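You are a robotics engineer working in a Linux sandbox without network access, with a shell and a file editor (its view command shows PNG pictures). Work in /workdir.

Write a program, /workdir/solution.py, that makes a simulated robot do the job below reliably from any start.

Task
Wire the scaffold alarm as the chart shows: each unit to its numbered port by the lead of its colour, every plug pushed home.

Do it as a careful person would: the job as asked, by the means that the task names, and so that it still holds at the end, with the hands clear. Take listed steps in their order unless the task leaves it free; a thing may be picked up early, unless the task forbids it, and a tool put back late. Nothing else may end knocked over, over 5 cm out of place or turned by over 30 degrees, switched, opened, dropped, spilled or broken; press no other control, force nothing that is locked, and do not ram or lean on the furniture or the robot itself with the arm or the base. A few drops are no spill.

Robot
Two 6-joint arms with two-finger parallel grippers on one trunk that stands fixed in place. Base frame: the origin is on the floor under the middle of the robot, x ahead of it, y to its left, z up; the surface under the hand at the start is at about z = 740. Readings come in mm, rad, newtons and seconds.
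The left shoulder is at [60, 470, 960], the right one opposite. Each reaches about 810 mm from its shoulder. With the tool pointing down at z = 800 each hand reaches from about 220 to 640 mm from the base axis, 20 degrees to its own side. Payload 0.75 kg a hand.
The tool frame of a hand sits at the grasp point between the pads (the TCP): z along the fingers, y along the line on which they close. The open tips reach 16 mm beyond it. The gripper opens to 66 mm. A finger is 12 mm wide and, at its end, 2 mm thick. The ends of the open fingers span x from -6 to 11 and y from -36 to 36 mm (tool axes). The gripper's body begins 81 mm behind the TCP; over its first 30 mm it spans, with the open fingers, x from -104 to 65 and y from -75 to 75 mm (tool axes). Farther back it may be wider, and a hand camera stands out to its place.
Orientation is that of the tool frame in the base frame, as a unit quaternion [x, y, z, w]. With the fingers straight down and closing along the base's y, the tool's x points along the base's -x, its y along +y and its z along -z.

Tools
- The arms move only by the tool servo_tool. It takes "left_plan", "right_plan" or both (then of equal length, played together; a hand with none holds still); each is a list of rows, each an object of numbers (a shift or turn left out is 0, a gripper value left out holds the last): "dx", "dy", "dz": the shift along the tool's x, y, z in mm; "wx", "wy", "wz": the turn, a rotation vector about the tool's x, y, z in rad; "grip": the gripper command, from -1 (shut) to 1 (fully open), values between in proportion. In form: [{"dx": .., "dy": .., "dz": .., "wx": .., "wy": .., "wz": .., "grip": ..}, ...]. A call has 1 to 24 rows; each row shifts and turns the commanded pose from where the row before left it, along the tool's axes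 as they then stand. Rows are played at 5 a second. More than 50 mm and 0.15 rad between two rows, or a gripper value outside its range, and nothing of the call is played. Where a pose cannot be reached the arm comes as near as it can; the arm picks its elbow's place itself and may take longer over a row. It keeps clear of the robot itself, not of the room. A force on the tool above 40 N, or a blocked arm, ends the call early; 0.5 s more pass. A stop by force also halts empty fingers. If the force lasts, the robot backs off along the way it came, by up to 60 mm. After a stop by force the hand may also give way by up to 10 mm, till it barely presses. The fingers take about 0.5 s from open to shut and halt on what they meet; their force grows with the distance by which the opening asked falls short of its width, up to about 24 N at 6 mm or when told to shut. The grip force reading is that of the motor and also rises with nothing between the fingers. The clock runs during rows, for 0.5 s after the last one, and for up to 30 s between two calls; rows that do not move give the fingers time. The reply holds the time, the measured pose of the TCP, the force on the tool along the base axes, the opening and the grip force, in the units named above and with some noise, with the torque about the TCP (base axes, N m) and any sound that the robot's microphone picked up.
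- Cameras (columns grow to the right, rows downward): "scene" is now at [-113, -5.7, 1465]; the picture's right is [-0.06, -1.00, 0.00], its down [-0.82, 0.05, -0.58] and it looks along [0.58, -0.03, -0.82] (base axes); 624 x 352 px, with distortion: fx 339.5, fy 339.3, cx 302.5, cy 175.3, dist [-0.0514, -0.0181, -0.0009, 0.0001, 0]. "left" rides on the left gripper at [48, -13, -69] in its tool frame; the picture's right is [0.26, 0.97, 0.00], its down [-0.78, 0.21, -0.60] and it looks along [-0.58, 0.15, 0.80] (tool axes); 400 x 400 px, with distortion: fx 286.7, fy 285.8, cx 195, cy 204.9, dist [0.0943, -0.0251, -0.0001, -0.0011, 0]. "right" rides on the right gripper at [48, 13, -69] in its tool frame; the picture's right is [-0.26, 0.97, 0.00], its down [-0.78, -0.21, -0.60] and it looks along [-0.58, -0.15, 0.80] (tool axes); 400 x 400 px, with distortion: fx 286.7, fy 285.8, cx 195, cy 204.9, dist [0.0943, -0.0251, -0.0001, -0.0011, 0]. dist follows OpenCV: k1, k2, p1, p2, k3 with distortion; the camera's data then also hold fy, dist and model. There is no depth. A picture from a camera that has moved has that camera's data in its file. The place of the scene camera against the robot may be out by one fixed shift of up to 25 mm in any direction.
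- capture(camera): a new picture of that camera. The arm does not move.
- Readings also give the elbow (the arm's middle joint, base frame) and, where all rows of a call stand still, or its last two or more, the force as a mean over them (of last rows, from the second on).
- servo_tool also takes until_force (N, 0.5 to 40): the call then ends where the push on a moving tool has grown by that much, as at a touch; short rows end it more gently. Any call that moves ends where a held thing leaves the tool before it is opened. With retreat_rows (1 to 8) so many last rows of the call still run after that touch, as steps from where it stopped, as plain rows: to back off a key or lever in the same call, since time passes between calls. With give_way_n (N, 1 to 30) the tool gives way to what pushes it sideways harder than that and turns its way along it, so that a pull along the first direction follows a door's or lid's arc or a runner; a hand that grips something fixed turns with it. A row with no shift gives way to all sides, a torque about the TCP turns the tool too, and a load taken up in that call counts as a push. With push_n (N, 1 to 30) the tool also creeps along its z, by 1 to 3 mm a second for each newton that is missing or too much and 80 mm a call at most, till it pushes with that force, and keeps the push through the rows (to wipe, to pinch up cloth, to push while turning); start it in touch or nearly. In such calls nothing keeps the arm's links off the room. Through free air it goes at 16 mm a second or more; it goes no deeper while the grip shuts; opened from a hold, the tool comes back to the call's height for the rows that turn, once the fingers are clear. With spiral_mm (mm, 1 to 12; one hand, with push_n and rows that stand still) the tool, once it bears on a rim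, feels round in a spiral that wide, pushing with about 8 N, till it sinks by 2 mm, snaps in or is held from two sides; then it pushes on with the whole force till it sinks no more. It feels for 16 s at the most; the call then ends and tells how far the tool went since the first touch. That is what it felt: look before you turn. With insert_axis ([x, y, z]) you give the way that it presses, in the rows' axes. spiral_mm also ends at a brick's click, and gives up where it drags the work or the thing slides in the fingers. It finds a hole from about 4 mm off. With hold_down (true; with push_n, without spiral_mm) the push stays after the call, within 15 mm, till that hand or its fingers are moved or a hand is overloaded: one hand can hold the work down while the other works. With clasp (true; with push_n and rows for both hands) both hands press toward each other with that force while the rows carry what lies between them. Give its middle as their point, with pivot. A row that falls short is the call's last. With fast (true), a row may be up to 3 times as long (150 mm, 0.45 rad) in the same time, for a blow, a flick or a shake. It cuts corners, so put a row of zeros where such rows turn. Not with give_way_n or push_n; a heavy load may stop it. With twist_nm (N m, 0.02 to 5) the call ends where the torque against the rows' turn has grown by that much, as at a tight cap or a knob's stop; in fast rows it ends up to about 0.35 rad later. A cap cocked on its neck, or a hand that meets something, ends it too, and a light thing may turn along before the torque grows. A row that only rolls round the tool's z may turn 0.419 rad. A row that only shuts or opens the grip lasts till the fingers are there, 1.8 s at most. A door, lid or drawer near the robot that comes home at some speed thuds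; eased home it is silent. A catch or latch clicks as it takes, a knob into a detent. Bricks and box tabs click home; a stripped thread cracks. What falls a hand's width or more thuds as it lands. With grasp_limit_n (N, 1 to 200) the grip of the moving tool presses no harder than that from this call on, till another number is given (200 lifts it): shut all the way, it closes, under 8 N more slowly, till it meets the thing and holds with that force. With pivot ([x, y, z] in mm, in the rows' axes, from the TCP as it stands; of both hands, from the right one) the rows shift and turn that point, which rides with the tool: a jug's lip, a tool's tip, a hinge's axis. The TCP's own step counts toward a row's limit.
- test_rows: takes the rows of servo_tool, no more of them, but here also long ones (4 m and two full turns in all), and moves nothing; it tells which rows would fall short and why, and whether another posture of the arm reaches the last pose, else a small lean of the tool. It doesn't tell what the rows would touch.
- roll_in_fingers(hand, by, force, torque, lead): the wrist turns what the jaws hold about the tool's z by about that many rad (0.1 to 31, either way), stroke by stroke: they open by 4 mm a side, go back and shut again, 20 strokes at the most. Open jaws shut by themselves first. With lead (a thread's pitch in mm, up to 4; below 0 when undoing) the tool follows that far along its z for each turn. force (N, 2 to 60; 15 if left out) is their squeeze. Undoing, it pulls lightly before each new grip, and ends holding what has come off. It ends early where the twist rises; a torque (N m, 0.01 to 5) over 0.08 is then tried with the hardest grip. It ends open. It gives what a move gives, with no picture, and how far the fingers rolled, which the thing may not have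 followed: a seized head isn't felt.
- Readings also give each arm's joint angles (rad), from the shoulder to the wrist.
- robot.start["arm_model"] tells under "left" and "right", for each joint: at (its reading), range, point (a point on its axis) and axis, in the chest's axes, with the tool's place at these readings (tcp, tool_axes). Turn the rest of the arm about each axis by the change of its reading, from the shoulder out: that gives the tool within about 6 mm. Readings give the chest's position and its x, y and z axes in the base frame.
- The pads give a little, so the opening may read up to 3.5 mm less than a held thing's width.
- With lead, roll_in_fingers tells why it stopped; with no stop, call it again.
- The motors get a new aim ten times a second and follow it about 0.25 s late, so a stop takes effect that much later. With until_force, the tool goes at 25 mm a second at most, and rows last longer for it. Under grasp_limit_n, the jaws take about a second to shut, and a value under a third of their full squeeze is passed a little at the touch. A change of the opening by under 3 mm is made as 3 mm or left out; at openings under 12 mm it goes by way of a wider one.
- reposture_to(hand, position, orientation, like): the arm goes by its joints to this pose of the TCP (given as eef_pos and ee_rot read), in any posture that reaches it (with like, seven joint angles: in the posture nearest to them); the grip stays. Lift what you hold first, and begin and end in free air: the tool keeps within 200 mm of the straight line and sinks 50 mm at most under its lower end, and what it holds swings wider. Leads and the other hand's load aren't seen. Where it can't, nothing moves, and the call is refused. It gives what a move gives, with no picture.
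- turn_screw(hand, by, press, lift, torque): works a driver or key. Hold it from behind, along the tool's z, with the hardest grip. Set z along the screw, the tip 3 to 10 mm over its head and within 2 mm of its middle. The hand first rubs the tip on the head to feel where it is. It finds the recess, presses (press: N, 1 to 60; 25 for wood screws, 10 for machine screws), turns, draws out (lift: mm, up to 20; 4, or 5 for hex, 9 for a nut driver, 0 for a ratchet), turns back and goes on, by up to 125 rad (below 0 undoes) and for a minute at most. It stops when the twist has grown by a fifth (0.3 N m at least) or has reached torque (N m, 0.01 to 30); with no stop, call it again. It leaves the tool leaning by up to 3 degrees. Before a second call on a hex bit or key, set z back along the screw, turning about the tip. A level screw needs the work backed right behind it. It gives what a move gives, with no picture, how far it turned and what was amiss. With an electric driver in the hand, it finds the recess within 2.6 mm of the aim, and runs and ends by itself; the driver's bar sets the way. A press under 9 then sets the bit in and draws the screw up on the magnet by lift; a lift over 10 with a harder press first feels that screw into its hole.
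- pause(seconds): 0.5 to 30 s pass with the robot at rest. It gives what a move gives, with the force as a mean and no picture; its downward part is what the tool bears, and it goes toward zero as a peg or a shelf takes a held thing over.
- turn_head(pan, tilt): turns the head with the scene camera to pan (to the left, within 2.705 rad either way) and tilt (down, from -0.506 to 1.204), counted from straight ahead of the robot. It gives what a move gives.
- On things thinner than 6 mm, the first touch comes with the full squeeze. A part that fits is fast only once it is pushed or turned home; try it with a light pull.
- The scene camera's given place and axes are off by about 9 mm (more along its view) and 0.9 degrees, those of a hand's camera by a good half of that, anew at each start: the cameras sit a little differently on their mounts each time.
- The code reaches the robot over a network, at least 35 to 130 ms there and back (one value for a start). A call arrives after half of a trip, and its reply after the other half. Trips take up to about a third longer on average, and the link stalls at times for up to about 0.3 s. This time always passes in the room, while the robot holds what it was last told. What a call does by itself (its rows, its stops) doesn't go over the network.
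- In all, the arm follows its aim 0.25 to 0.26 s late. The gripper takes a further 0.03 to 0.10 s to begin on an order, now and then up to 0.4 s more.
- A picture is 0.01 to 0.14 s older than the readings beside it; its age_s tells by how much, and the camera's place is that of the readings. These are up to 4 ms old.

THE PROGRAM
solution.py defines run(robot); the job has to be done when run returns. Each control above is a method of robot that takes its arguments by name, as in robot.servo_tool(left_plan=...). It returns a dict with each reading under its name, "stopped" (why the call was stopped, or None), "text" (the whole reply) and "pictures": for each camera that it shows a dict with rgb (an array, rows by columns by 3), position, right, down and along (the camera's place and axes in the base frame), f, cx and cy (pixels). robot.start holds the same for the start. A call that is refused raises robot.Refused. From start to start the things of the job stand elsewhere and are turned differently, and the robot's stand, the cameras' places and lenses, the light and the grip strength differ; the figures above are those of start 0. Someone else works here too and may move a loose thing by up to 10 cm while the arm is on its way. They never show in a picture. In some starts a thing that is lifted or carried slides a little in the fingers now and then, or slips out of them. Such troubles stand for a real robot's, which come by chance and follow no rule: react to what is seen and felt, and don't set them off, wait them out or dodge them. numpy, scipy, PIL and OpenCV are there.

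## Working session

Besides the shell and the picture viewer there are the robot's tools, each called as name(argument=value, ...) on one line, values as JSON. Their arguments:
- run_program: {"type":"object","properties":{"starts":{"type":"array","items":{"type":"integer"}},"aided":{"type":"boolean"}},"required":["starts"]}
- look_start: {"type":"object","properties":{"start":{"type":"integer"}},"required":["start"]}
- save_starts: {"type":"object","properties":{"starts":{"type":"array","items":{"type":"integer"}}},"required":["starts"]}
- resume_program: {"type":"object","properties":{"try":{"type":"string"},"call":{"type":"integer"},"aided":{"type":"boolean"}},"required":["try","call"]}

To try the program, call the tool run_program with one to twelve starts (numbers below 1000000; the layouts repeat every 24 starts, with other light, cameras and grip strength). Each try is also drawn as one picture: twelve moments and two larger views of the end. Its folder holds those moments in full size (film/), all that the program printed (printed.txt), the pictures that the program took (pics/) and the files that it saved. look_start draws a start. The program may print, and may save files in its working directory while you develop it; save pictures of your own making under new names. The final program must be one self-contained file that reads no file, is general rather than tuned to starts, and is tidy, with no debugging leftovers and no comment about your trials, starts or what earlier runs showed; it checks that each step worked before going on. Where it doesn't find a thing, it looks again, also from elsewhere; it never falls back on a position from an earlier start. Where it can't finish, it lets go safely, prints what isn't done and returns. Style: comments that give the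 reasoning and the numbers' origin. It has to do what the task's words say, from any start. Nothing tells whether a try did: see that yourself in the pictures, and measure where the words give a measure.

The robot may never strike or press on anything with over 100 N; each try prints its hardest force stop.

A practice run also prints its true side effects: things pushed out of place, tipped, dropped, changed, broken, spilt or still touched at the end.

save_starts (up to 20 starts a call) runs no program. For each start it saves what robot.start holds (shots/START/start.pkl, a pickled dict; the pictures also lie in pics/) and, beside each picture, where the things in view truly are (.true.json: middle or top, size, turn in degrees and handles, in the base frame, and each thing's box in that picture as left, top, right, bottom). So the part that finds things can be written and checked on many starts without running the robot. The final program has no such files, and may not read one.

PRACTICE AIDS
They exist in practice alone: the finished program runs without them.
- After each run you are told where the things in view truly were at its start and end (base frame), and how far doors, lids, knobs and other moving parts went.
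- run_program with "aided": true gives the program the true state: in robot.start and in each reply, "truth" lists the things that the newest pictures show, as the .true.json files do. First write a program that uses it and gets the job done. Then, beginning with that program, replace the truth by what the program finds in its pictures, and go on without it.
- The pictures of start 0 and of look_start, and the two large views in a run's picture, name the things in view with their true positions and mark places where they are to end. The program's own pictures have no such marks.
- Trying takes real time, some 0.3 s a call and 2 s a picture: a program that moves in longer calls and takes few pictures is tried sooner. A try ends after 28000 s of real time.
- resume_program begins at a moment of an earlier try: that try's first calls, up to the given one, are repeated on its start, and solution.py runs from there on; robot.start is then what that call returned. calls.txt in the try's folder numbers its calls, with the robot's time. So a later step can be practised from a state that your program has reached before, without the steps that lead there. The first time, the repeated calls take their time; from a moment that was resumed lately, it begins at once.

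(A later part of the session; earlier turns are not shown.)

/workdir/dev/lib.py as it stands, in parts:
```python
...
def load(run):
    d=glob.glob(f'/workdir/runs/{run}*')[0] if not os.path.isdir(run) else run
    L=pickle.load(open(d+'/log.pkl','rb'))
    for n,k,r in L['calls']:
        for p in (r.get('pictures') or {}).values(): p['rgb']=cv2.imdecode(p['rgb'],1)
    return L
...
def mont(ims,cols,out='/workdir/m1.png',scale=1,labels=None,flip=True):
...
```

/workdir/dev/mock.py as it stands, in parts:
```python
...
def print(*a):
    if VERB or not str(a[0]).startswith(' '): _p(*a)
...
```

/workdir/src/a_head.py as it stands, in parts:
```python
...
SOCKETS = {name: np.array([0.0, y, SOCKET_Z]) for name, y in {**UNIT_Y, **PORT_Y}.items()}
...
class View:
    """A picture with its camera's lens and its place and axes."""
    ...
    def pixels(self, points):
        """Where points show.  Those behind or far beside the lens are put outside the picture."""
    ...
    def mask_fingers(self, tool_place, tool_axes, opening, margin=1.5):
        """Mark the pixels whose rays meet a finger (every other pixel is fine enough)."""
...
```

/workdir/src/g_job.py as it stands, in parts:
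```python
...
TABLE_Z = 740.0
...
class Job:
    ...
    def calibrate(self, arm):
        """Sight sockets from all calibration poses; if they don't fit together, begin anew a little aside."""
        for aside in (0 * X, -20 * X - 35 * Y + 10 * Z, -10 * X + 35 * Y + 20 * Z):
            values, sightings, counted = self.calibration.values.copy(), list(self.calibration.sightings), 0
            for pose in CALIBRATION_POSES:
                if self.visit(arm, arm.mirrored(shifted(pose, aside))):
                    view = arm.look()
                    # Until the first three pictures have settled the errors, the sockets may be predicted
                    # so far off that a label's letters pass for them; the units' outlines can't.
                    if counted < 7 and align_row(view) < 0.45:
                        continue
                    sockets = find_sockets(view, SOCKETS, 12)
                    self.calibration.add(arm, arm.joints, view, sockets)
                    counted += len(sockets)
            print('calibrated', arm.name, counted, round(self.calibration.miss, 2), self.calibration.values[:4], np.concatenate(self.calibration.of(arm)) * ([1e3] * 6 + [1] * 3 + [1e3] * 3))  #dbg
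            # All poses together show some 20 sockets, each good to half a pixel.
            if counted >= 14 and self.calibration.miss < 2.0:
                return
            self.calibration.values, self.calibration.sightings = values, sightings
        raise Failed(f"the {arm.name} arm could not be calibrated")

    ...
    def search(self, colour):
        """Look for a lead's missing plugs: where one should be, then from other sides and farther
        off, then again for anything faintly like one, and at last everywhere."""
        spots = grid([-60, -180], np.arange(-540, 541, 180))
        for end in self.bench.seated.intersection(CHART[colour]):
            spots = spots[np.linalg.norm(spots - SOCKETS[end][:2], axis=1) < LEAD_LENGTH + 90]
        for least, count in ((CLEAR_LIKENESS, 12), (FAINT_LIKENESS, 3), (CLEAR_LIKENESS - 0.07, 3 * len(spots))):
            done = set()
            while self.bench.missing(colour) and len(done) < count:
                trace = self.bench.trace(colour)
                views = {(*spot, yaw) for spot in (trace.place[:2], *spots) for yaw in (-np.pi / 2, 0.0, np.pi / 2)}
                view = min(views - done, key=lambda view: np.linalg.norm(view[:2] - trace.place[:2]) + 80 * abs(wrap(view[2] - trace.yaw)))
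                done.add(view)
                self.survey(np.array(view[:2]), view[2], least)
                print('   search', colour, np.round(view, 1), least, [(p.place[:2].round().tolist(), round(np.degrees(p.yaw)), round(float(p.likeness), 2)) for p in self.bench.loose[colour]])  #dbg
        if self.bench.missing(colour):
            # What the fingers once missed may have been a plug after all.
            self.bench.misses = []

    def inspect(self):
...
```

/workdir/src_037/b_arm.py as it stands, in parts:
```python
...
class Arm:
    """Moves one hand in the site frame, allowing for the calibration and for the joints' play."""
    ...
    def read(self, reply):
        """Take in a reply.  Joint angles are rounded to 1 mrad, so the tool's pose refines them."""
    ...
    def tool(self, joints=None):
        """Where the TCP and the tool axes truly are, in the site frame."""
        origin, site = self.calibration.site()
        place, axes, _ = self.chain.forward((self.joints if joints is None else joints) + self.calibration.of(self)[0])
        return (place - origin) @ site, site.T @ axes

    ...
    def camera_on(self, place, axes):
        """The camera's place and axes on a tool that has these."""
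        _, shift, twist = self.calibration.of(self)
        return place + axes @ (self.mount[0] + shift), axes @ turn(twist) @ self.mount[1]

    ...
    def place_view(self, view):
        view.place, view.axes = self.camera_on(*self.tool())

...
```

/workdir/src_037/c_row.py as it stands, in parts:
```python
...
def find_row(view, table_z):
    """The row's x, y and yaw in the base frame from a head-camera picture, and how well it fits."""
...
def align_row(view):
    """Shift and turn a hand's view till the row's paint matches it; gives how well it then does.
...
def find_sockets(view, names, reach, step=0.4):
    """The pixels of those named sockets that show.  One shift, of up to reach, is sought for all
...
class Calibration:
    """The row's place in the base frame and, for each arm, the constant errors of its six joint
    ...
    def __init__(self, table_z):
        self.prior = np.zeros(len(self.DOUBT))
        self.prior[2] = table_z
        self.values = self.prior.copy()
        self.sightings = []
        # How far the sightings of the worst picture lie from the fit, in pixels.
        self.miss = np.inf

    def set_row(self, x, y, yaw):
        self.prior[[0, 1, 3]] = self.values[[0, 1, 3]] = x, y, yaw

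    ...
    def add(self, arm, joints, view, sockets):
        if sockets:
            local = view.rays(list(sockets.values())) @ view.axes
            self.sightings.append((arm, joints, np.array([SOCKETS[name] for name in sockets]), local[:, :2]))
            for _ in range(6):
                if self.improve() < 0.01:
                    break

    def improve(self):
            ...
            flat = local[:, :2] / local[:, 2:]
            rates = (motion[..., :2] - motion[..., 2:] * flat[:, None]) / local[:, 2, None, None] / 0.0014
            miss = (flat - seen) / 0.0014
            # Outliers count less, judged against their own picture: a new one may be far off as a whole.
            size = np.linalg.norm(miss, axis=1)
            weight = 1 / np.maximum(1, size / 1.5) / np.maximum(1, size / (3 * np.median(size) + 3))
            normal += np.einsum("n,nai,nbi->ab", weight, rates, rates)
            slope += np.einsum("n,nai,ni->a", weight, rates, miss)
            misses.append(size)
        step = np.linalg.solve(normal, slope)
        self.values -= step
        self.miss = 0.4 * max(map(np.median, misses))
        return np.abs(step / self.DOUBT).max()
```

View /workdir/m1.png

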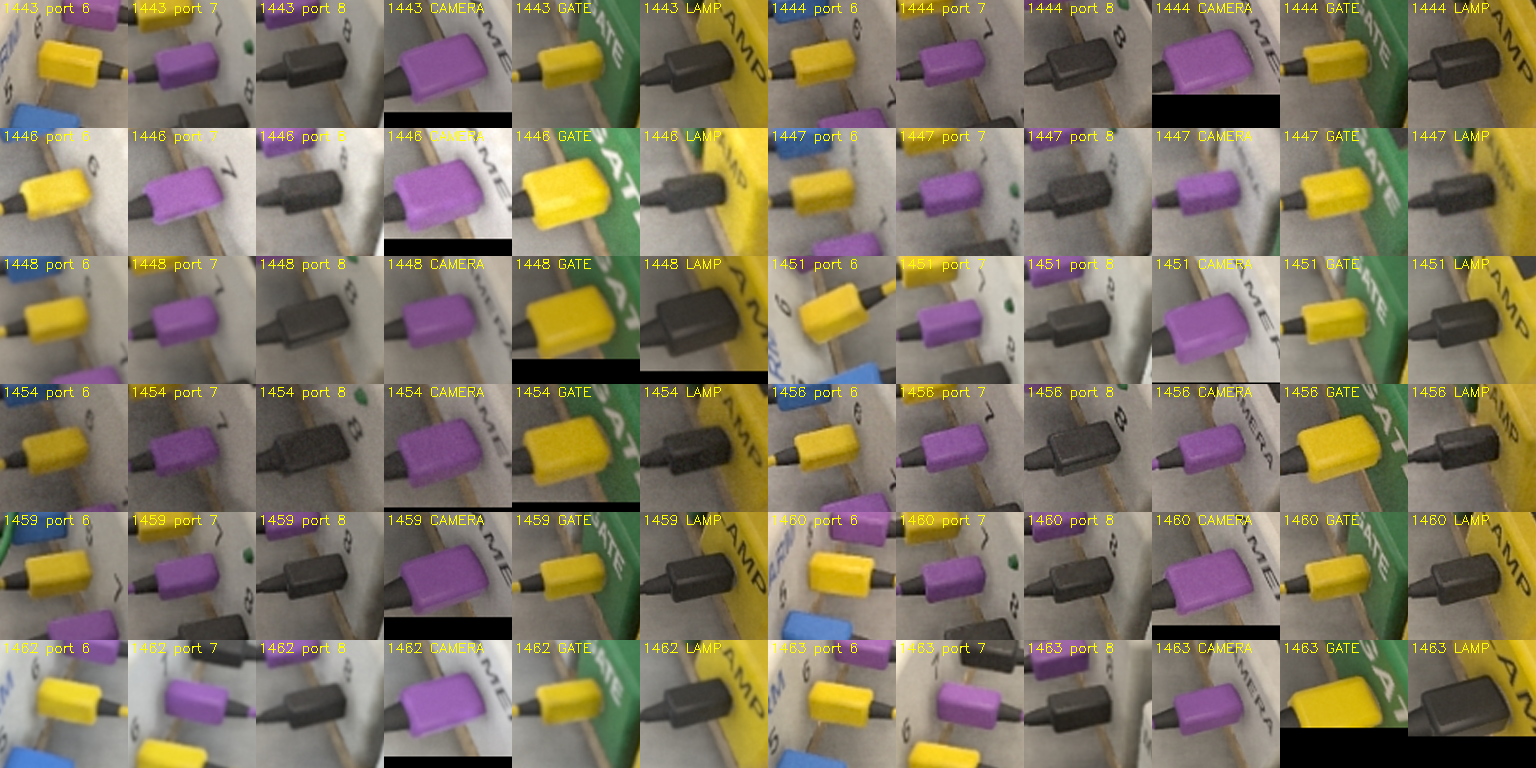

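```bash
cd /workdir && cat dev/t77.py; cat dev/t75.py; sed -n 1,100p src/c_row.py
```

```text
exec(open('dev/lib.py').read())
D=pickle.load(open('/tmp/calviews.pkl','rb'));M=[]
def one(run,which,least):
    st,row,groups=D[run]
    class R: start=st
    cal=Calibration(TABLE_Z);arms=[Arm(R,i,cal) for i in (0,1)];cal.set_row(*row);out=[]
    for name,V in [groups[k] for k in which]:
        arm=arms[name=='right'];cnt=0
        for i,(c,last,p) in enumerate(V):
            arm.read(last);v=View({**p,'rgb':cv2.imdecode(p['rgb'],1)});arm.place_view(v);v.mask_fingers(*arm.tool(),arm.opening)
            if cnt<least and align_row(v)<0.45: continue
            S=find_sockets(v,SOCKETS,12)
            cal.add(arm,arm.joints,v,S);cnt+=len(S)
        out.append((cnt,round(cal.miss,2),round(np.abs((cal.values-cal.prior)/cal.DOUBT).max(),1)))
    return out,cal.values[:4]
if sys.argv[1]=='0':
    print('old bad',one('034_start1219',(0,2),2));print('new, second poses',one('034_start1219',(0,2),7));print('new',one('034_start1219',(0,1),7))
for run in list(D)[int(sys.argv[1])::2]:
    o,v=one(run,(0,1),7);M+=o
    if abs((v[0]+25)%50-25)>5 or abs((v[1]+25)%50-25)>6: print(run,o,v)
M=np.array(M);print(np.sort(M[:,0])[:6],np.sort(M[:,1])[-6:],np.sort(M[:,2])[-6:])
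# replay calibration: t75.py RUN  (overlay of predicted (cyan) and found (magenta) sockets)
exec(open('dev/lib.py').read())
L=load(sys.argv[1])
class R: start=L['start']
cal=Calibration(TABLE_Z);arms=[Arm(R,i,cal) for i in (0,1)]
sc=[r for n,k,r in L['calls'] if n=='capture' and k.get('camera')=='scene'][-1]
row,q=find_row(View(sc['pictures']['scene']),TABLE_Z);cal.set_row(*row);print(row)
ims=[];lab=[];cnt={}
for m in L['views']:
    if m['call']>int(sys.argv[2]): break
    if m['opening']<60 or abs(m['tool'][0][2]-179)<6 and m['call']>18 and m['call']<28: continue
    arm=arms[m['arm']=='right']
    last=[r for n,k,r in L['calls'][:m['call']] if n=='servo_tool'][-1];arm.read(last)
    v=View(L['calls'][m['call']-1][2]['pictures'][m['arm']]);arm.place_view(v);v.mask_fingers(*arm.tool(),arm.opening)
    im=v.rgb.astype(np.uint8).copy()
    for s in SOCKETS.values(): cv2.circle(im,tuple(v.pixels(s).astype(int).tolist()),3,(0,255,255),1)
    q=align_row(v) if cnt.get(arm.name,0)<2 else 0
    for s in SOCKETS.values(): cv2.circle(im,tuple(v.pixels(s).astype(int).tolist()),2,(255,255,0),1)
    S=find_sockets(v,SOCKETS,12)
    for p in S.values(): cv2.circle(im,tuple(p.astype(int).tolist()),6,(255,0,255),1)
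    cal.add(arm,arm.joints,v,S);cnt[arm.name]=cnt.get(arm.name,0)+len(S)
    print(m['call'],arm.name,round(float(q),2),list(S),round(cal.miss,2),cal.values[:4],(np.concatenate(cal.of(arm))*([1e3]*6+[1]*3+[1e3]*3)).round())
    if arm.name==sys.argv[3]: ims.append(im);lab.append(m['call'])
mont(ims,4,labels=lab)

# ---------------------------------------------------------------------------------------------
# The row of units, and calibration on its sockets

def row_paint(pitch):
    """Points spread over the row's front and the table before it, with the colour of each."""
    patches = [(0, y - UNIT_HALF, y + UNIT_HALF, BOARD_TOP, UNIT_BOX_TOP, UNIT_PAINT[name])
               for name, y in UNIT_Y.items()]
    patches += [(0, -HUB_HALF, HUB_HALF, BOARD_TOP, HUB_TOP, (210, 205, 195)),
                (-4, -BOARD_HALF, BOARD_HALF, 0, BOARD_TOP, (150, 115, 70)),
                (15, UNIT_Y["BEACON"] - 16, UNIT_Y["BEACON"] + 16, 74, 106, (230, 120, 15))]
    points, colours = [], []
    for x, y0, y1, z0, z1, colour in patches:
        spread = [np.linspace(a, b, 2 * max(1, round((b - a) / pitch)) + 1)[1::2] for a, b in ((y0, y1), (z0, z1))]
        points.append(grid([x], *spread))
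        colours.append(np.tile(colour, (len(points[-1]), 1)))
    points.append(grid([-14, -28], np.arange(-BOARD_HALF, BOARD_HALF, 2 * pitch), [0]))
    colours.append(np.full((len(points[-1]), 3), 150))
    return np.vstack(points), np.vstack(colours)


def paint_match(view, pitch, blur):
    """A function that rates placings of row_paint's points by correlating their colours with the
    picture's.  Logarithms with each channel's mean taken off ignore exposure and colour cast."""
    points, colours = row_paint(pitch)
    wanted = np.log(colours + 20.0).astype(np.float32)
    image = np.log(cv2.GaussianBlur(view.rgb, (0, 0), blur) + 20)

    def match(placed):
        pixels = view.pixels(placed)
        weight = sample(view.clear, pixels)[..., None]
        count = weight.sum(1, keepdims=True) + 1e-3
        seen = sample(image, pixels)
        seen = (seen - (seen * weight).sum(1, keepdims=True) / count) * weight
        model = (wanted - (wanted * weight).sum(1, keepdims=True) / count) * weight
        agreement = (seen * model).sum((1, 2)) / np.sqrt((seen ** 2).sum((1, 2)) * (model ** 2).sum((1, 2)) + 1e-3)
        # A handful of points can match anything.
        return agreement * (count / (count + 0.05 * len(points))).ravel()

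    return points, match


def find_row(view, table_z):
    """The row's x, y and yaw in the base frame from a head-camera picture, and how well it fits."""
    def rate(points, match):
        def score(tries):
            origins = np.column_stack([tries[:, :2], np.full(len(tries), table_z)])
            return match(points @ frame(tries[:, 2]).transpose(0, 2, 1) + origins[:, None])
        return score

    # Anywhere within the arms' reach, and facing the robot.
    tries = grid(np.arange(340, 780, 16), np.arange(-272, 273, 16), np.arange(-0.36, 0.37, 0.06))
    coarse = rate(*paint_match(view, 22, 2.5))
    values = np.concatenate([coarse(part) for part in np.array_split(tries, 12)])
    return climb(rate(*paint_match(view, 9, 1.0)), tries[values.argmax()], [10, 10, 0.03])


def align_row(view):
    """Shift and turn a hand's view till the row's paint matches it; gives how well it then does.
    The spreads allow for the errors of the head camera (35 mm) and of the wrist (6 degrees)."""
    def moves(tries):
        return Rotation.from_rotvec(tries[:, 3:]).as_matrix(), view.place + tries[:, :3]

    best = np.zeros(6)
    doubt = np.array([25, 25, 15, 0.06, 0.06, 0.06])
    for pitch, blur, spread, count in ((13, 6.0, doubt, 1500), (6, 2.0, doubt / 5, 300)):
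        points, match = paint_match(view, pitch, blur)

        def score(tries):
            turns, places = moves(tries)
            return match((points - places[:, None]) @ turns + view.place) - 0.004 * ((tries / doubt) ** 2).sum(1)

        best, quality = climb(score, best, spread, 8, count)
    turns, places = moves(best[None])
    view.place, view.axes = places[0], turns[0] @ view.axes
    return quality


def socket_response(view, socket, reach, step=0.4):
    """How much each point of the face within reach of a socket looks like one: a hole 6.5 mm
    wide that is darker than every quarter of the ring round it."""
    half, rim = int(reach / step), int(5.6 / step)
    offsets = np.arange(-half - rim, half + rim + 1) * step
    pixels = view.pixels((socket + grid([0], offsets, offsets)).reshape(len(offsets), -1, 3))
    grey = sample(view.rgb.mean(2), pixels)
    a, b = np.meshgrid(*[np.arange(-rim, rim + 1) * step] * 2)
    radius = np.hypot(a, b)
    ring = (radius > 3.7) & (radius < 5.5)

    def mean(image, kernel):
        return cv2.filter2D(image, -1, np.float32(kernel / kernel.sum()))[rim:-rim, rim:-rim]

    hole = mean(grey, radius < 2.8)
    quarters = np.array([mean(grey, ring & (np.abs(across) <= along))
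                         for along, across in ((a, b), (-a, b), (b, a), (-b, a))])
    around = (quarters.min(0) + quarters.mean(0)) / 2
    response = (around - hole) / (around + hole + 20)
    return np.where((quarters.min(0) > hole) & (mean(sample(view.clear, pixels), radius < 5.5) > 0.97), response, 0)
```

```bash
cd /workdir && cat > dev/t82.py <<'E'
exec(open('dev/lib.py').read())
L=load(sys.argv[1])
class R: start=L['start']
cal=Calibration(TABLE_Z);arms=[Arm(R,i,cal) for i in (0,1)]
sc=[r for n,k,r in L['calls'] if n=='capture' and k.get('camera')=='scene'][-1]
row,q=find_row(View(sc['pictures']['scene']),TABLE_Z);cal.set_row(*row)
ims=[];lab=[];cnt=0;VV=[]
for m in L['views'][:7]:
    arm=arms[m['arm']=='right']
    last=[r for n,k,r in L['calls'][:m['call']] if n=='servo_tool'][-1];arm.read(last)
    v=View(L['calls'][m['call']-1][2]['pictures'][m['arm']]);arm.place_view(v);v.mask_fingers(*arm.tool(),arm.opening)
    q=align_row(v) if cnt<7 else 0
    S=find_sockets(v,SOCKETS,12);cal.add(arm,arm.joints,v,S);cnt+=len(S);VV.append((v,last,S,m))
for v,last,S,m in VV:
    arm.read(last);arm.place_view(v);im=v.rgb.astype(np.uint8).copy()
    print(m['call'],{s:(p-v.pixels(SOCKETS[s])).round(1).tolist() for s,p in S.items()})
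    for s in SOCKETS.values(): cv2.circle(im,tuple(v.pixels(s).astype(int).tolist()),2,(0,255,255),1)
    for p in S.values(): cv2.circle(im,tuple(p.astype(int).tolist()),8,(255,0,255),1)
    ims.append(im);lab.append(m['call'])
print(cal.miss);mont(ims,4,labels=lab,scale=0.9)
E
python dev/t82.py 037_start1460; grep calibrated runs/037_start1460/dbg.txt
```

```text
6 {'BATTERY': [1.0, -1.5], 'SIREN': [1.2999999523162842, -1.600000023841858]}
8 {'SIREN': [-0.10000000149011612, 0.0], 'BEACON': [0.10000000149011612, 0.10000000149011612], 'KEYPAD': [0.10000000149011612, 0.30000001192092896]}
10 {'SIREN': [-0.20000000298023224, -0.20000000298023224], 'BEACON': [0.30000001192092896, 0.20000000298023224]}
12 {'SIREN': [-0.5, 0.0], 'BEACON': [-0.20000000298023224, 0.10000000149011612]}
14 {'port 1': [-0.30000001192092896, -0.0], 'port 2': [-0.10000000149011612, -0.0], 'port 3': [-0.0, -0.10000000149011612]}
16 {'port 3': [0.10000000149011612, 0.0], 'port 4': [0.20000000298023224, 0.10000000149011612], 'port 5': [0.10000000149011612, 0.10000000149011612], 'port 6': [0.10000000149011612, -0.10000000149011612]}
18 {'port 1': [0.0, 0.10000000149011612], 'port 2': [-0.10000000149011612, 0.10000000149011612], 'port 3': [-0.20000000298023224, 0.10000000149011612], 'port 4': [-0.30000001192092896, 0.10000000149011612]}
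1.9007421867908165
[18] calibrated left 20 1.9 [552.22  61.84 738.42   0.02] [ -0.81   1.87   5.04 -56.8   19.82  29.85  -1.     5.63   5.04  -6.63  -6.27  -0.79]
[41] calibrated right 20 1.89 [543.94  52.09 738.49   0.  ] [-14.52  -0.39   0.71  41.42  24.14 -23.1    0.21  -0.33  -0.01  -4.63  -4.15  -0.3 ]
```

```bash
cd /workdir && ls -la /tmp/calviews.pkl && cat > dev/t83.py <<'E'
exec(open('dev/lib.py').read())
D=pickle.load(open('/tmp/calviews.pkl','rb'))
def res(cal,arm):
    out=[]
    for a,j,P,seen in cal.sightings:
        if a is arm:
            e,ax=a.camera_on(*a.tool(j));l=(P-e)@ax;out.append((np.linalg.norm(l[:,:2]/l[:,2:]-seen,axis=1)*286).round(1).tolist())
    return out
def one(run,which,least):
    st,row,groups=D[run]
    class R: start=st
    cal=Calibration(TABLE_Z);arms=[Arm(R,i,cal) for i in (0,1)];cal.set_row(*row);out=[]
    for name,V in [groups[k] for k in which]:
        arm=arms[name=='right'];cnt=0
        for i,(c,last,p) in enumerate(V):
            arm.read(last);v=View({**p,'rgb':cv2.imdecode(p['rgb'],1)});arm.place_view(v);v.mask_fingers(*arm.tool(),arm.opening)
            if cnt<least and align_row(v)<0.45: continue
            S=find_sockets(v,SOCKETS,12)
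            cal.add(arm,arm.joints,v,S);cnt+=len(S)
        out.append(res(cal,arm))
    return out
if sys.argv[1]=='0':
    for k in ((0,2),(0,1)): print('old',k,one('034_start1219',k,2)[1])
M=[]
for run in list(D)[int(sys.argv[1])::2]:
    for r in one(run,(0,1),7):
        e=np.concatenate(r);M.append(((e<1).sum(),(e>=1).sum()))
print(sorted(M)[:5],sorted(M,key=lambda m:-m[1])[:5])
E
(python dev/t83.py 0 > /tmp/o0 2>&1 &  python dev/t83.py 1 > /tmp/o1 2>&1; wait); cat /tmp/o0 /tmp/o1 | sed 's/np.int64//g'
```

```text
-rw-r--r-- 1 agent agent 187821751 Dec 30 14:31 /tmp/calviews.pkl
old (0, 2) [[0.4, 0.8, 1.7], [6.3], [4.3], [0.5, 0.3], [0.6, 0.0, 0.1, 0.1], [0.2, 0.6]]
old (0, 1) [[0.4, 0.5, 0.4], [0.5, 0.6]]
[((16), (0)), ((18), (0)), ((18), (0)), ((19), (0)), ((19), (0))] [((19), (0)), ((20), (0)), ((19), (0)), ((19), (0)), ((20), (0))]
[((17), (0)), ((18), (0)), ((19), (0)), ((19), (0)), ((19), (0))] [((19), (1)), ((19), (1)), ((19), (1)), ((20), (0)), ((19), (0))]
```

```bash
cd /workdir && python - <<'E'
p='src/c_row.py';s=open(p).read()
s=s.replace('''        # How far the sightings of the worst picture lie from the fit, in pixels.
        self.miss = np.inf
''','''        # For each arm, how many of its sightings lie within a pixel of the fit.
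        self.fitting = Counter()
''')
s=s.replace("        misses = []\n","        self.fitting.clear()\n")
s=s.replace("            misses.append(size)\n","            self.fitting[arm] += np.count_nonzero(size < 2.5)\n")
s=s.replace("        self.miss = 0.4 * max(map(np.median, misses))\n","")
open(p,'w').write(s)
p='src/g_job.py';s=open(p).read()
s=s.replace("round(self.calibration.miss, 2)","self.calibration.fitting[arm]")
s=s.replace('''            # All poses together show some 20 sockets, each good to half a pixel.
            if counted >= 14 and self.calibration.miss < 2.0:
''','''            # All poses together show some 20 sockets; a fit to false ones explains half of them at best.
            if self.calibration.fitting[arm] >= 14:
''')
open(p,'w').write(s)
E
grep -n "\.miss\b" src/*.py dev/mock.py dev/wrap.py; dev/g.sh 037_start1448 290 420 | grep -v -e "work " -e "above " -e landing | cut -c1-130; python dev/t71.py 037_start1448:298:400
```

```text
[290] PLUG green port 4 [-143. -124.    7.] 93 0.85 right cost 1.2 ytr [93. 28.  0.]
[294]    seen [-143.2 -123.1    6.3] 93 0.68 [-0.  0.  1.]
[301]    down -4 [ 0.9 -3.3  0.2] 7
[303]    slid in [0.6 0.6 4.5] [-7. -5.  4.]
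[305]    down 2 [ 1.4 -0.8  2.5] -1
[307]    down -4 [ 0.6 -1.4  0.1] 8
[308]    width 11.8 F [-3. -5. 14.]
[309]    drawn back 11.8
[312] Trying again: stopped in row 5 (right hand): 40N
[314]    put down [-73. -37.   7.]
[318]    search green [-73.4 -36.7   0. ] 0.62 []
[320]    search green [-60.   0.   0.] 0.62 []
[322]    search green [-180.    0.    0.] 0.62 [([-66.0, -31.0], 12, 0.84)]
[324]    search green [-127.9 -267.6   -1.6] 0.62 [([-66.0, -31.0], 12, 0.84), ([-136.0, -317.0], -73, 0.82)]
[324] PLUG green port 4 [-66. -31.   6.] 12 0.84 right cost 1.1 ytr [12. 28.  0.]
[327]    seen [-65.4 -31.    6.3] 18 0.61 [-0.    0.01  1.  ]
[334]    down -4 [0.8 0.8 0.4] 6
[335] Trying again: stopped in row 1 (right hand): 40N
[337] PLUG green MOTION [-136. -317.    6.] -73 0.82 right cost 0.17 ytr [-73.  24.   0.]
[340]    seen [-136.  -317.6    6.5] -67 0.8 [-0.02  0.    1.  ]
[347]    down -4 [-1.   0.8 -0.2] 12
[349]    width 11.8 F [-3. -2.  2.]
[352]    held 11.8 pin [-0.3  0.3 -0.4] pitch 0 0.58 grip [-3.9 -0.3  3.1]
[355]    near (0, 1) [-2.6 -1.2  1.1] slant 0
[363]    home [24. -6.]
[367]    search green [-65.4 -31.    0. ] 0.62 [([-63.0, -17.0], 14, 0.77)]
[367] PLUG green port 4 [-63. -17.   6.] 14 0.77 right cost 1.14 ytr [14. 28.  0.]
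[369]    seen [-62.1 -17.9   6.2] 17 0.69 [-0. -0.  1.]
[376]    down -4 [1.2 1.1 0.4] 4
[378]    slid in [-1.   0.1  4.6] [-10. -12.   3.]
[380]    down 2 [-0.2 -0.4  2.3] 1
[382]    down -4 [0.5 0.  0.8] 5
[383]    width 12.0 F [-2. -3.  9.]
[385]    held 12.0 pin [-0.2  0.3  0. ] pitch 0 0.59 grip [-4.8 -0.3  3.8]
[388]    near (0, 1) [ -0.2 -16.5 -13.3] slant 0
[388] Trying again: something holds the hand off port 4
[390]    put down [-68. -10.   7.]
[395] The hand is not clear yet: the right hand did not get where it was sent
[400]    search green [-68.  -10.4   0. ] 0.62 [([-65.0, -2.0], 22, 0.91)]
[400] PLUG green port 4 [-65.  -2.   6.] 22 0.91 right cost 1.23 ytr [22. 28.  0.]
[402]    seen [-65.2  -2.1   6.3] 22 0.83 [0.   0.01 1.  ]
[409]    width 11.8 F [1. 1. 6.]
[411]    held 11.8 pin [-0.5  0.2 -0.7] pitch -1 0.56 grip [ 1.5 -0.2  3.1]
[414]    near (0, 1) [-3.6  0.2 -0.4] slant 0
```

View /workdir/m1.png

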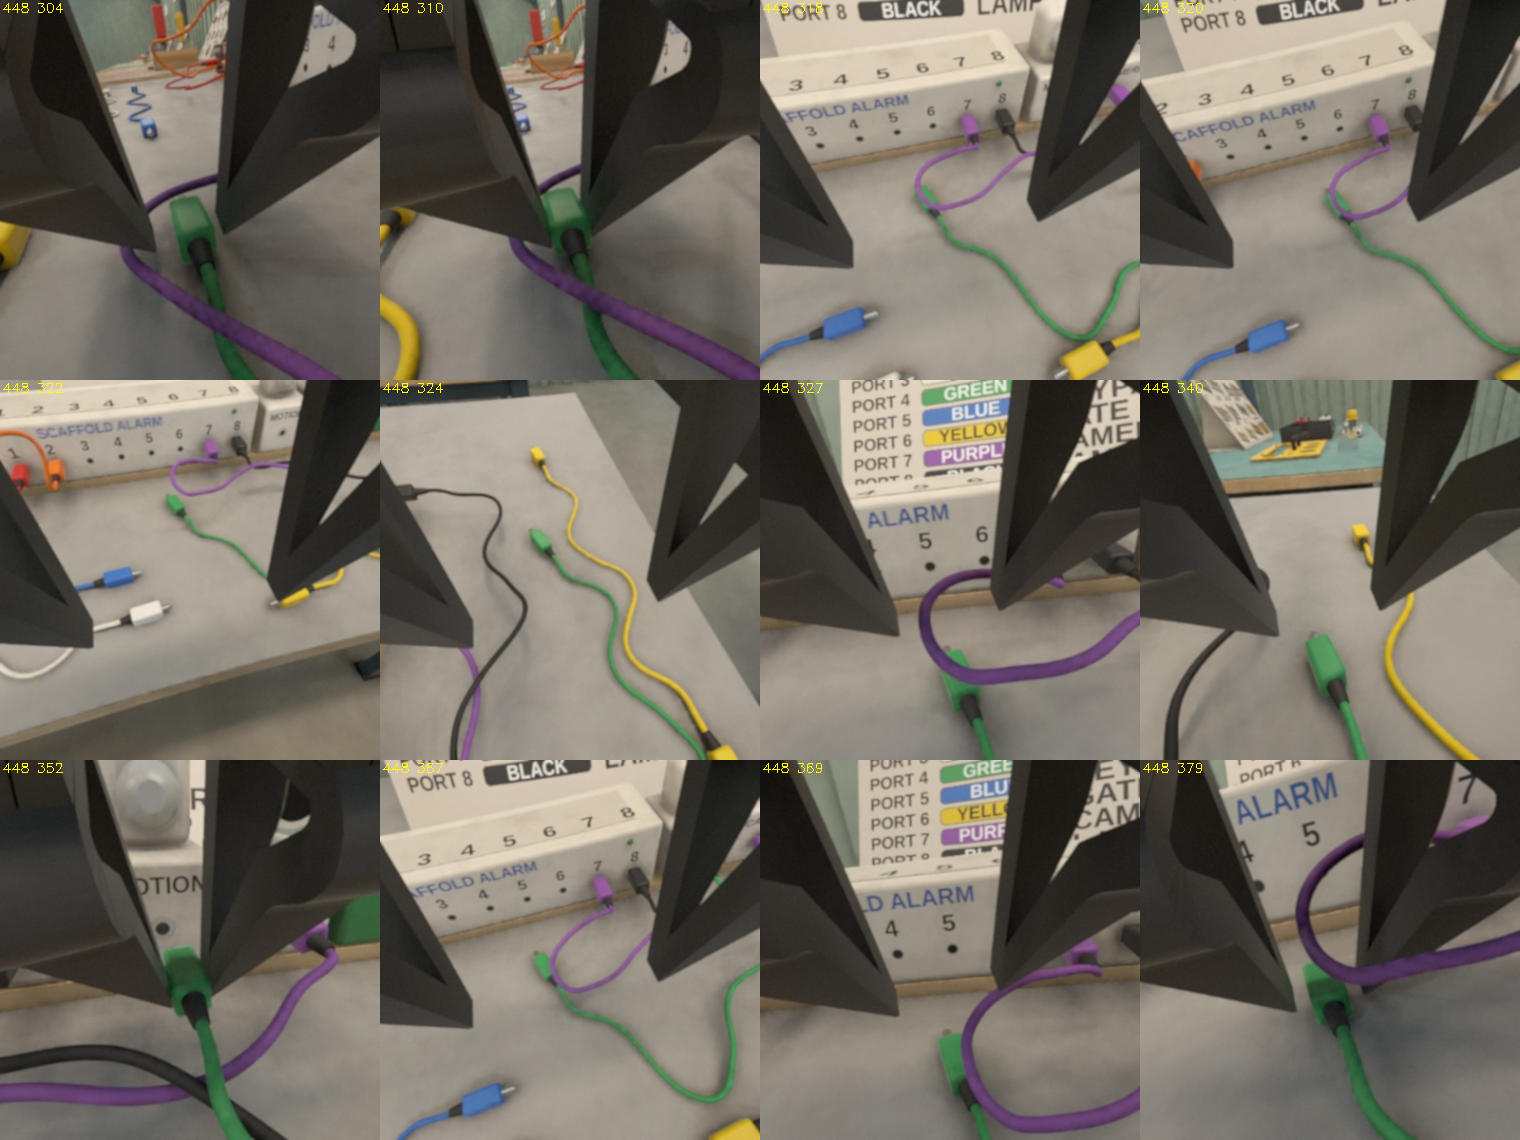

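```bash
cd /workdir && cat build.sh; ./build.sh; sed -n 116,210p src/a_head.py; sed -n 1,76p src/b_arm.py; grep -n -i -E "dbg|debug|trial|\bstart [0-9]|earlier run|pickle|open\(|note\(" solution.py; python -m pyflakes solution.py 2>&1 | head; awk 'length>140' solution.py | wc -l; awk 'length>120' solution.py | wc -l
```

```text
#!/bin/bash
cd /workdir
if [ "$1" = dev ]; then cat src/*.py $2 dev/wrap.py > solution.py; else cat src/*.py | grep -v '#dbg$' > solution.py; fi
python3 -m py_compile solution.py && wc -l solution.py
2128 solution.py
    best, cover = np.array(start, float), np.diag(np.square(spread, dtype=float))
    middle, top = best, -np.inf
    for _ in range(rounds):
        tries = middle + RNG.standard_normal((count, len(best))) @ np.linalg.cholesky(cover).T
        tries[0], tries[1] = best, middle
        values = score(tries)
        order = np.argsort(-values)
        best, top, elite = tries[order[0]], values[order[0]], tries[order[:count // 10]]
        middle, cover = elite.mean(0), 0.85 * np.cov(elite.T) + 0.15 * cover
    return best, top


# ---------------------------------------------------------------------------------------------
# Pictures

def finger_planes(opening, side, margin):
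    """Half-spaces (n, d), n.p <= d in tool axes, that enclose one finger: a wedge 10 mm wide and
    1.5 mm thick at its tip, 16.5 mm beyond the TCP, that grows towards the gripper's body."""
    planes = [((0, 0, 1), 16.5), ((0, 0, -1), 75.0),
              ((0, -side, 0), -opening / 2), ((0, side, 0.38), opening / 2 + 7.8),
              ((-1, 0, 0.39), 8.5), ((1, 0, 0.33), 13.5)]
    return [(np.array(n, float), d + margin) for n, d in planes]


class View:
    """A picture with its camera's lens and its place and axes."""

    def __init__(self, picture, place=None, axes=None):
        self.rgb = np.asarray(picture["rgb"], np.float32)
        self.focal = np.array([picture["f"], picture.get("fy", picture["f"])])
        self.centre = np.array([picture["cx"], picture["cy"]])
        self.lens = np.array(picture.get("dist", np.zeros(5)), float)
        self.size = np.array(self.rgb.shape[1::-1])
        self.place = np.array(picture["position"], float) if place is None else place
        self.axes = np.column_stack([picture[k] for k in ("right", "down", "along")]) if axes is None else axes
        self.clear = np.ones(self.rgb.shape[:2], np.float32)

    def pixels(self, points):
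        """Where points show.  Those behind or far beside the lens are put outside the picture."""
        local = ((points - self.place) @ self.axes).astype(np.float32)
        depth = np.maximum(local[..., 2], 1.0)
        a, b = local[..., 0] / depth, local[..., 1] / depth
        r2 = np.minimum(a * a + b * b, 2.0)
        k1, k2, p1, p2, k3 = self.lens.tolist()
        radial = 1 + r2 * (k1 + r2 * (k2 + r2 * k3))
        u = (a * radial + 2 * p1 * a * b + p2 * (r2 + 2 * a * a)) * float(self.focal[0]) + float(self.centre[0])
        v = (b * radial + 2 * p2 * a * b + p1 * (r2 + 2 * b * b)) * float(self.focal[1]) + float(self.centre[1])
        return np.where(((r2 < 1.8) & (depth > 1.0))[..., None], np.stack([u, v], -1), np.float32(-99))

    def rays(self, pixels):
        lens = np.array([[self.focal[0], 0, self.centre[0]], [0, self.focal[1], self.centre[1]], [0, 0, 1]])
        flat = cv2.undistortPoints(np.asarray(pixels, float).reshape(-1, 1, 2), lens, self.lens).reshape(-1, 2)
        return np.column_stack([flat, np.ones(len(flat))]) @ self.axes.T

    def mask_fingers(self, tool_place, tool_axes, opening, margin=1.5):
        """Mark the pixels whose rays meet a finger (every other pixel is fine enough)."""
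        columns, rows = np.arange(0, self.size[0], 2) + 0.5, np.arange(0, self.size[1], 2) + 0.5
        rays = self.rays(grid(rows, columns)[:, ::-1]) @ tool_axes
        eye = (self.place - tool_place) @ tool_axes
        hidden = np.zeros(len(rays), bool)
        for side in (-1, 1):
            enter, leave = np.zeros(len(rays)), np.full(len(rays), 1e4)
            for normal, limit in finger_planes(opening, side, margin):
                rate = rays @ normal
                reach = (limit - eye @ normal) / np.where(np.abs(rate) < 1e-9, 1e-9, rate)
                enter = np.where(rate < 0, np.maximum(enter, reach), enter)
                leave = np.where(rate >= 0, np.minimum(leave, reach), leave)
            hidden |= enter < leave
        self.clear = cv2.resize(np.float32(~hidden).reshape(len(rows), -1), tuple(self.size.tolist()))

    def without(self, things):
        """This view with the pixels marked that convex things, given by their corners, cover."""
        view = copy(self)
        view.clear = self.clear.copy()
        for pixels in map(self.pixels, things):
            pixels = pixels[pixels[:, 0] != -99]
            if len(pixels) > 2:
                cv2.fillConvexPoly(view.clear, cv2.convexHull(np.int32(np.round(pixels))), 0.0)
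        return view

    def shows(self, points):
        """The share of these points that is in the picture and not marked as hidden."""
        return sample(self.clear, self.pixels(points)).mean()


def sample(image, pixels):
    """Bilinear values of image at an array of pixels; 0 outside it."""
    table = np.asarray(pixels, np.float32).reshape(len(pixels), -1, 2)
    return cv2.remap(image, table, None, cv2.INTER_LINEAR).reshape(pixels.shape[:-1] + image.shape[2:])



# ---------------------------------------------------------------------------------------------
# The arms.  A pose is six numbers: the place of the grip point, and the hand's yaw, tilt and roll.

# The middle of the patch on which the fingertips hold a plug, in tool axes.
GRIP_POINT = np.array([2.5, 0.0, 9.0])


def tool_of(poses):
    """The TCP's place and the tool axes that belong to poses."""
    axes = hand_axes(poses[..., 3], poses[..., 4], poses[..., 5])
    return poses[..., :3] - axes @ GRIP_POINT, axes


def shifted(pose, shift):
    return pose + np.r_[shift, 0, 0, 0]


def spin(axis, a, b):
    """The angle about axis that turns a towards b."""
    return np.arctan2(np.cross(a, b) @ axis, (a * b).sum(-1) - (a @ axis) * (b @ axis))


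class Chain:
    """The kinematics of one arm, in the base frame."""

    # The readings list seven joints; the third is a blank.
    USED = [0, 1, 3, 4, 5, 6]

    def __init__(self, model, chest):
        self.at = np.array(model["at"])[self.USED]
        self.range = np.array(model["range"])[self.USED]
        self.points = np.array(model["point"])[self.USED] + chest
        self.axes = np.array(model["axis"])[self.USED]
        self.axes /= np.linalg.norm(self.axes, axis=1, keepdims=True)
        self.tool = np.array(model["tcp"]) + chest, Rotation.from_matrix(np.transpose(model["tool_axes"])).as_matrix()

    def forward(self, joints):
        """The TCP's place, the tool axes, and the 6 x 6 Jacobian (shift, then turn)."""
        turned, shift = np.eye(3), np.zeros(3)
        axes, points = np.empty((2, 6, 3))
        for i, angle in enumerate(joints - self.at):
            axes[i], points[i] = turned @ self.axes[i], turned @ self.points[i] + shift
            turned = turned @ turn(self.axes[i] * angle)
            shift = points[i] - turned @ self.points[i]
        place = turned @ self.tool[0] + shift
        return place, turned @ self.tool[1], np.vstack([np.cross(axes, place - points).T, axes.T])

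    def inverse(self, places, axes):
        """Joint angles for n tool poses, with the elbow up and the wrist bent down.  The last three
        axes meet in a point, which settles the first three.  Out of reach, the elbow is straight."""
        def joint(i, angles):
            return Rotation.from_rotvec(np.outer(angles, self.axes[i]))

        a = self.axes
        shoulder, elbow, wrist = self.points[[1, 2, 4]]
        upper, fore = shoulder - elbow, wrist - elbow
        whole = Rotation.from_matrix(axes @ self.tool[1].T)
        target = places - whole.apply(self.tool[0] - wrist) - shoulder
        cosine = (upper @ upper + fore @ fore - (target ** 2).sum(1)) / (2 * np.linalg.norm(upper) * np.linalg.norm(fore))
        inner, bend = spin(a[2], upper, fore), spin(a[4], a[3], a[5])
        q0 = spin(a[0], wrist - shoulder, target)
        q2 = np.sign(inner) * np.arccos(np.clip(cosine, -1, 1)) - inner
        q1 = spin(a[1], joint(2, q2).apply(fore) - upper, joint(0, -q0).apply(target))
        rest = (joint(0, q0) * joint(1, q1) * joint(2, q2)).inv() * whole
        straight = np.clip(rest.apply(a[5]) @ a[3], -1, 1)
        q4 = np.sign(bend) * np.arccos(straight) - bend
        q3 = spin(a[3], joint(4, q4).apply(a[5]), rest.apply(a[5]))
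        q5 = spin(a[5], a[4], ((joint(3, q3) * joint(4, q4)).inv() * rest).apply(a[4]))
        joints = wrap(self.at + np.column_stack([q0, q1, q2, q3, q4, q5]))
        # The two rolling joints share the hand's twist.  It is that twist which stays within half a
        # turn; the last joint may then be past its stop, and mustn't seem to be back in range.
        shared = joints[:, 3] * straight
        joints[:, 5] = wrap(joints[:, 5] + shared) - shared
        return joints
1150:    def reopen(self, socket, plug):
2087:            self.bench.reopen(socket, plug)
python3.13: No module named pyflakes
4
45
```

```bash
cd /workdir && cat > dev/lint.py <<'E'
import ast,re,collections
s=open('/workdir/solution.py').read();t=ast.parse(s)
loads=collections.Counter()
for n in ast.walk(t):
    if isinstance(n,ast.Name) and isinstance(n.ctx,ast.Load): loads[n.id]+=1
    if isinstance(n,ast.Attribute) and isinstance(n.ctx,ast.Load): loads[n.attr]+=1
for n in ast.walk(t):
    if isinstance(n,(ast.FunctionDef,ast.ClassDef)) and not loads[n.name] and not n.name.startswith('__') and n.name!='run': print('unused def',n.name)
    if isinstance(n,ast.Attribute) and isinstance(n.ctx,ast.Store) and not loads[n.attr]: print('unused attr',n.attr)
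    if isinstance(n,ast.FunctionDef):
        L={m.id for m in ast.walk(n) if isinstance(m,ast.Name) and isinstance(m.ctx,ast.Load)}
        for v in {m.id for m in ast.walk(n) if isinstance(m,ast.Name) and isinstance(m.ctx,ast.Store)}|{a.arg for a in n.args.args}:
            if v not in L and v not in('_','self'): print('unused local',n.name,v)
for n in t.body:
    if isinstance(n,(ast.Assign,)):
        for m in ast.walk(n):
            if isinstance(m,ast.Name) and isinstance(m.ctx,ast.Store) and not loads[m.id]: print('unused const',m.id)
for i,l in enumerate(s.split('\n'),1):
    if len(l)>125: print(i,len(l),l.strip()[:150])
E
python dev/lint.py; grep -n "View(" src/*.py | cut -c1-140
```

```text
305 126 return np.array(self.reply[self.name + "_eef_pos"]), Rotation.from_quat(self.reply[self.name + "_ee_rot"]).as_matrix()
364 127 return np.max([(0.35 - to_stop) / 0.25, (1.0 - joints[:, 2]) / 0.42, (0.7 - joints[:, 4]) / 0.42, 0 * to_stop], axis=0)
745 129 maps["black"] = np.clip((0.62 - np.maximum(np.maximum(red, green), blue)) / 0.26, 0, 1) * np.clip(2 - saturation / 0.3, 0, 1)
811 137 return (middle + np.outer(np.linspace(-0.8, 0.8, 5), core * Y))[None, None], 2 * unit(np.cross(Y, self.eye - middle))[:, :, None]
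828 130 values, seen = plugs.look(view.paint[paint], spots) if outward is None else plugs.step(view.paint[paint], points, outward)
912 143 fits = [climb(score, tries[start], [2.5, 2.5, 0.15, 0.05, 0.1, 0.5], 6, 120) for start in (values.argmax(), (values * other_way).argmax())]
939 130 return cv2.morphologyEx(flat, cv2.MORPH_OPEN, cv2.getStructuringElement(cv2.MORPH_ELLIPSE, (int(width / pitch) | 1,) * 2))
980 126 paints = [np.clip((view.paint[colour] - 0.6) / 0.12, 0, 1) if colour == "white" else view.paint[colour] for view in views]
1035 127 inner = 0.12 * edges(*plugs.boot()).mean(1) + 0.17 * edges(*plugs.collar())[:, 0] + 0.18 * edges(*plugs.crease())[:, 0]
1066 135 return plug_likeness(view, colour, *placed(values)) - values ** 2 @ [0, 0.01, 0.01, 0, 0.3, 0.3] - 0.003 * np.abs(values[:, 0])
1069 148 tries = np.vstack([grid(np.arange(-8, 2, 1.0), [-1, 0, 1], [0], rolls, [0], [0]), grid([-8, -6], [0], [0], rolls, [-0.25, 0, 0.25], [0, 0.25])])
1102 131 grid([-104, -80, -55], [-30, 0, 30], [-90, -135]), grid([-40, 40], [-40, 40], [-135, -190])]) - GRIP_POINT
1107 132 ROW_BOXES += [[(x, UNIT_Y[name] - half, UNIT_BOX_TOP), (60, UNIT_Y[name] + half, top)] for name, (x, half, top) in UNIT_TOP.items()]
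1183 126 plugs = [plug for colour in CHART if socket not in CHART[colour] for plug in self.loose[colour] + self.traces[colour]]
1242 138 traces.remove(min(traces, key=lambda trace: min([np.linalg.norm(trace.place - plug.place) for plug in found], default=0)))
1332 139 choices.append((3 * sample(others, view.pixels(tips)).max() + (abs(along - liked) + narrower) / 30, along, opening - narrower))
1340 138 home = np.column_stack([SOCKETS[socket] - X * BODY_HALF[0] - hand_axes(0.0, tilt, roll) @ (place - GRIP_POINT), 0 * tilt, tilt, roll])
1490 130 PUSHES = [(2, 0, 0), (4, 3, 0), (5, 7, 0), (6, 12, 0), (7, 18, 0), (8, 22, 7), (9, 24, 11), (9, 29, 11), (9, 29, 14), (9, 35, 11)]
1613 139 view = min(views - done, key=lambda view: np.linalg.norm(view[:2] - trace.place[:2]) + 80 * abs(wrap(view[2] - trace.yaw)))
1636 148 return {socket: (max(sights, key=lambda plug: plug.likeness), np.median(gaps[socket] or [0])) for socket, sights in plugs.items() if sights}
1645 139 options = [option._replace(cost=option.cost + more + 0.15 * (option.arm is not self.busy)) for option, more in zip(options, shake)]
1658 128 if looked is not option.arm or np.linalg.norm(change[:3]) > 25 or np.any(np.abs(change[3:]) > [0.45, 0.3, 0.3]):
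1671 136 near = [seen for seen in self.bench.loose[plug.colour] if seen is not plug and np.linalg.norm(seen.place - plug.place) < 60]
1741 134 self.bench.traces[colour].append(Plug(colour, end[:3] + unit(spot - end[:3]) * np.linalg.norm(spot - piece.place), plug.axes))
1743 142 arm.move(shifted(grasp, 15 * Z), shifted(end, 0.3 * np.linalg.norm((end - grasp)[:2]) * Z), shifted(end, 15 * Z), step=15, free=False)
1902 140 wipe = np.array([self.pin_pose(socket, angles, depth, (0, z)) for depth, z in ((-17, 16), (-5, 16), (-5, -9), (-24, -9), (-17, 0))])
1987 130 better, cost = resting_pose(arm, self.bench, spots, turned, np.clip(self.held.pitch * np.cos(turned), 0, 0.6))
2032 136 return self.failures[socket] + costs[index] + shove / 100 * (1 + min(costs[index - 1], 4)) - 3 * self.bench.threatened(plug)
src/b_arm.py:93:        view = View(robot.start["pictures"][self.name])
src/b_arm.py:179:        view = View(self.robot.capture(camera=self.name)["pictures"][self.name])
src/g_job.py:95:            row, quality = find_row(View(self.robot.capture(camera="scene")["pictures"]["scene"]), TABLE_Z)
```

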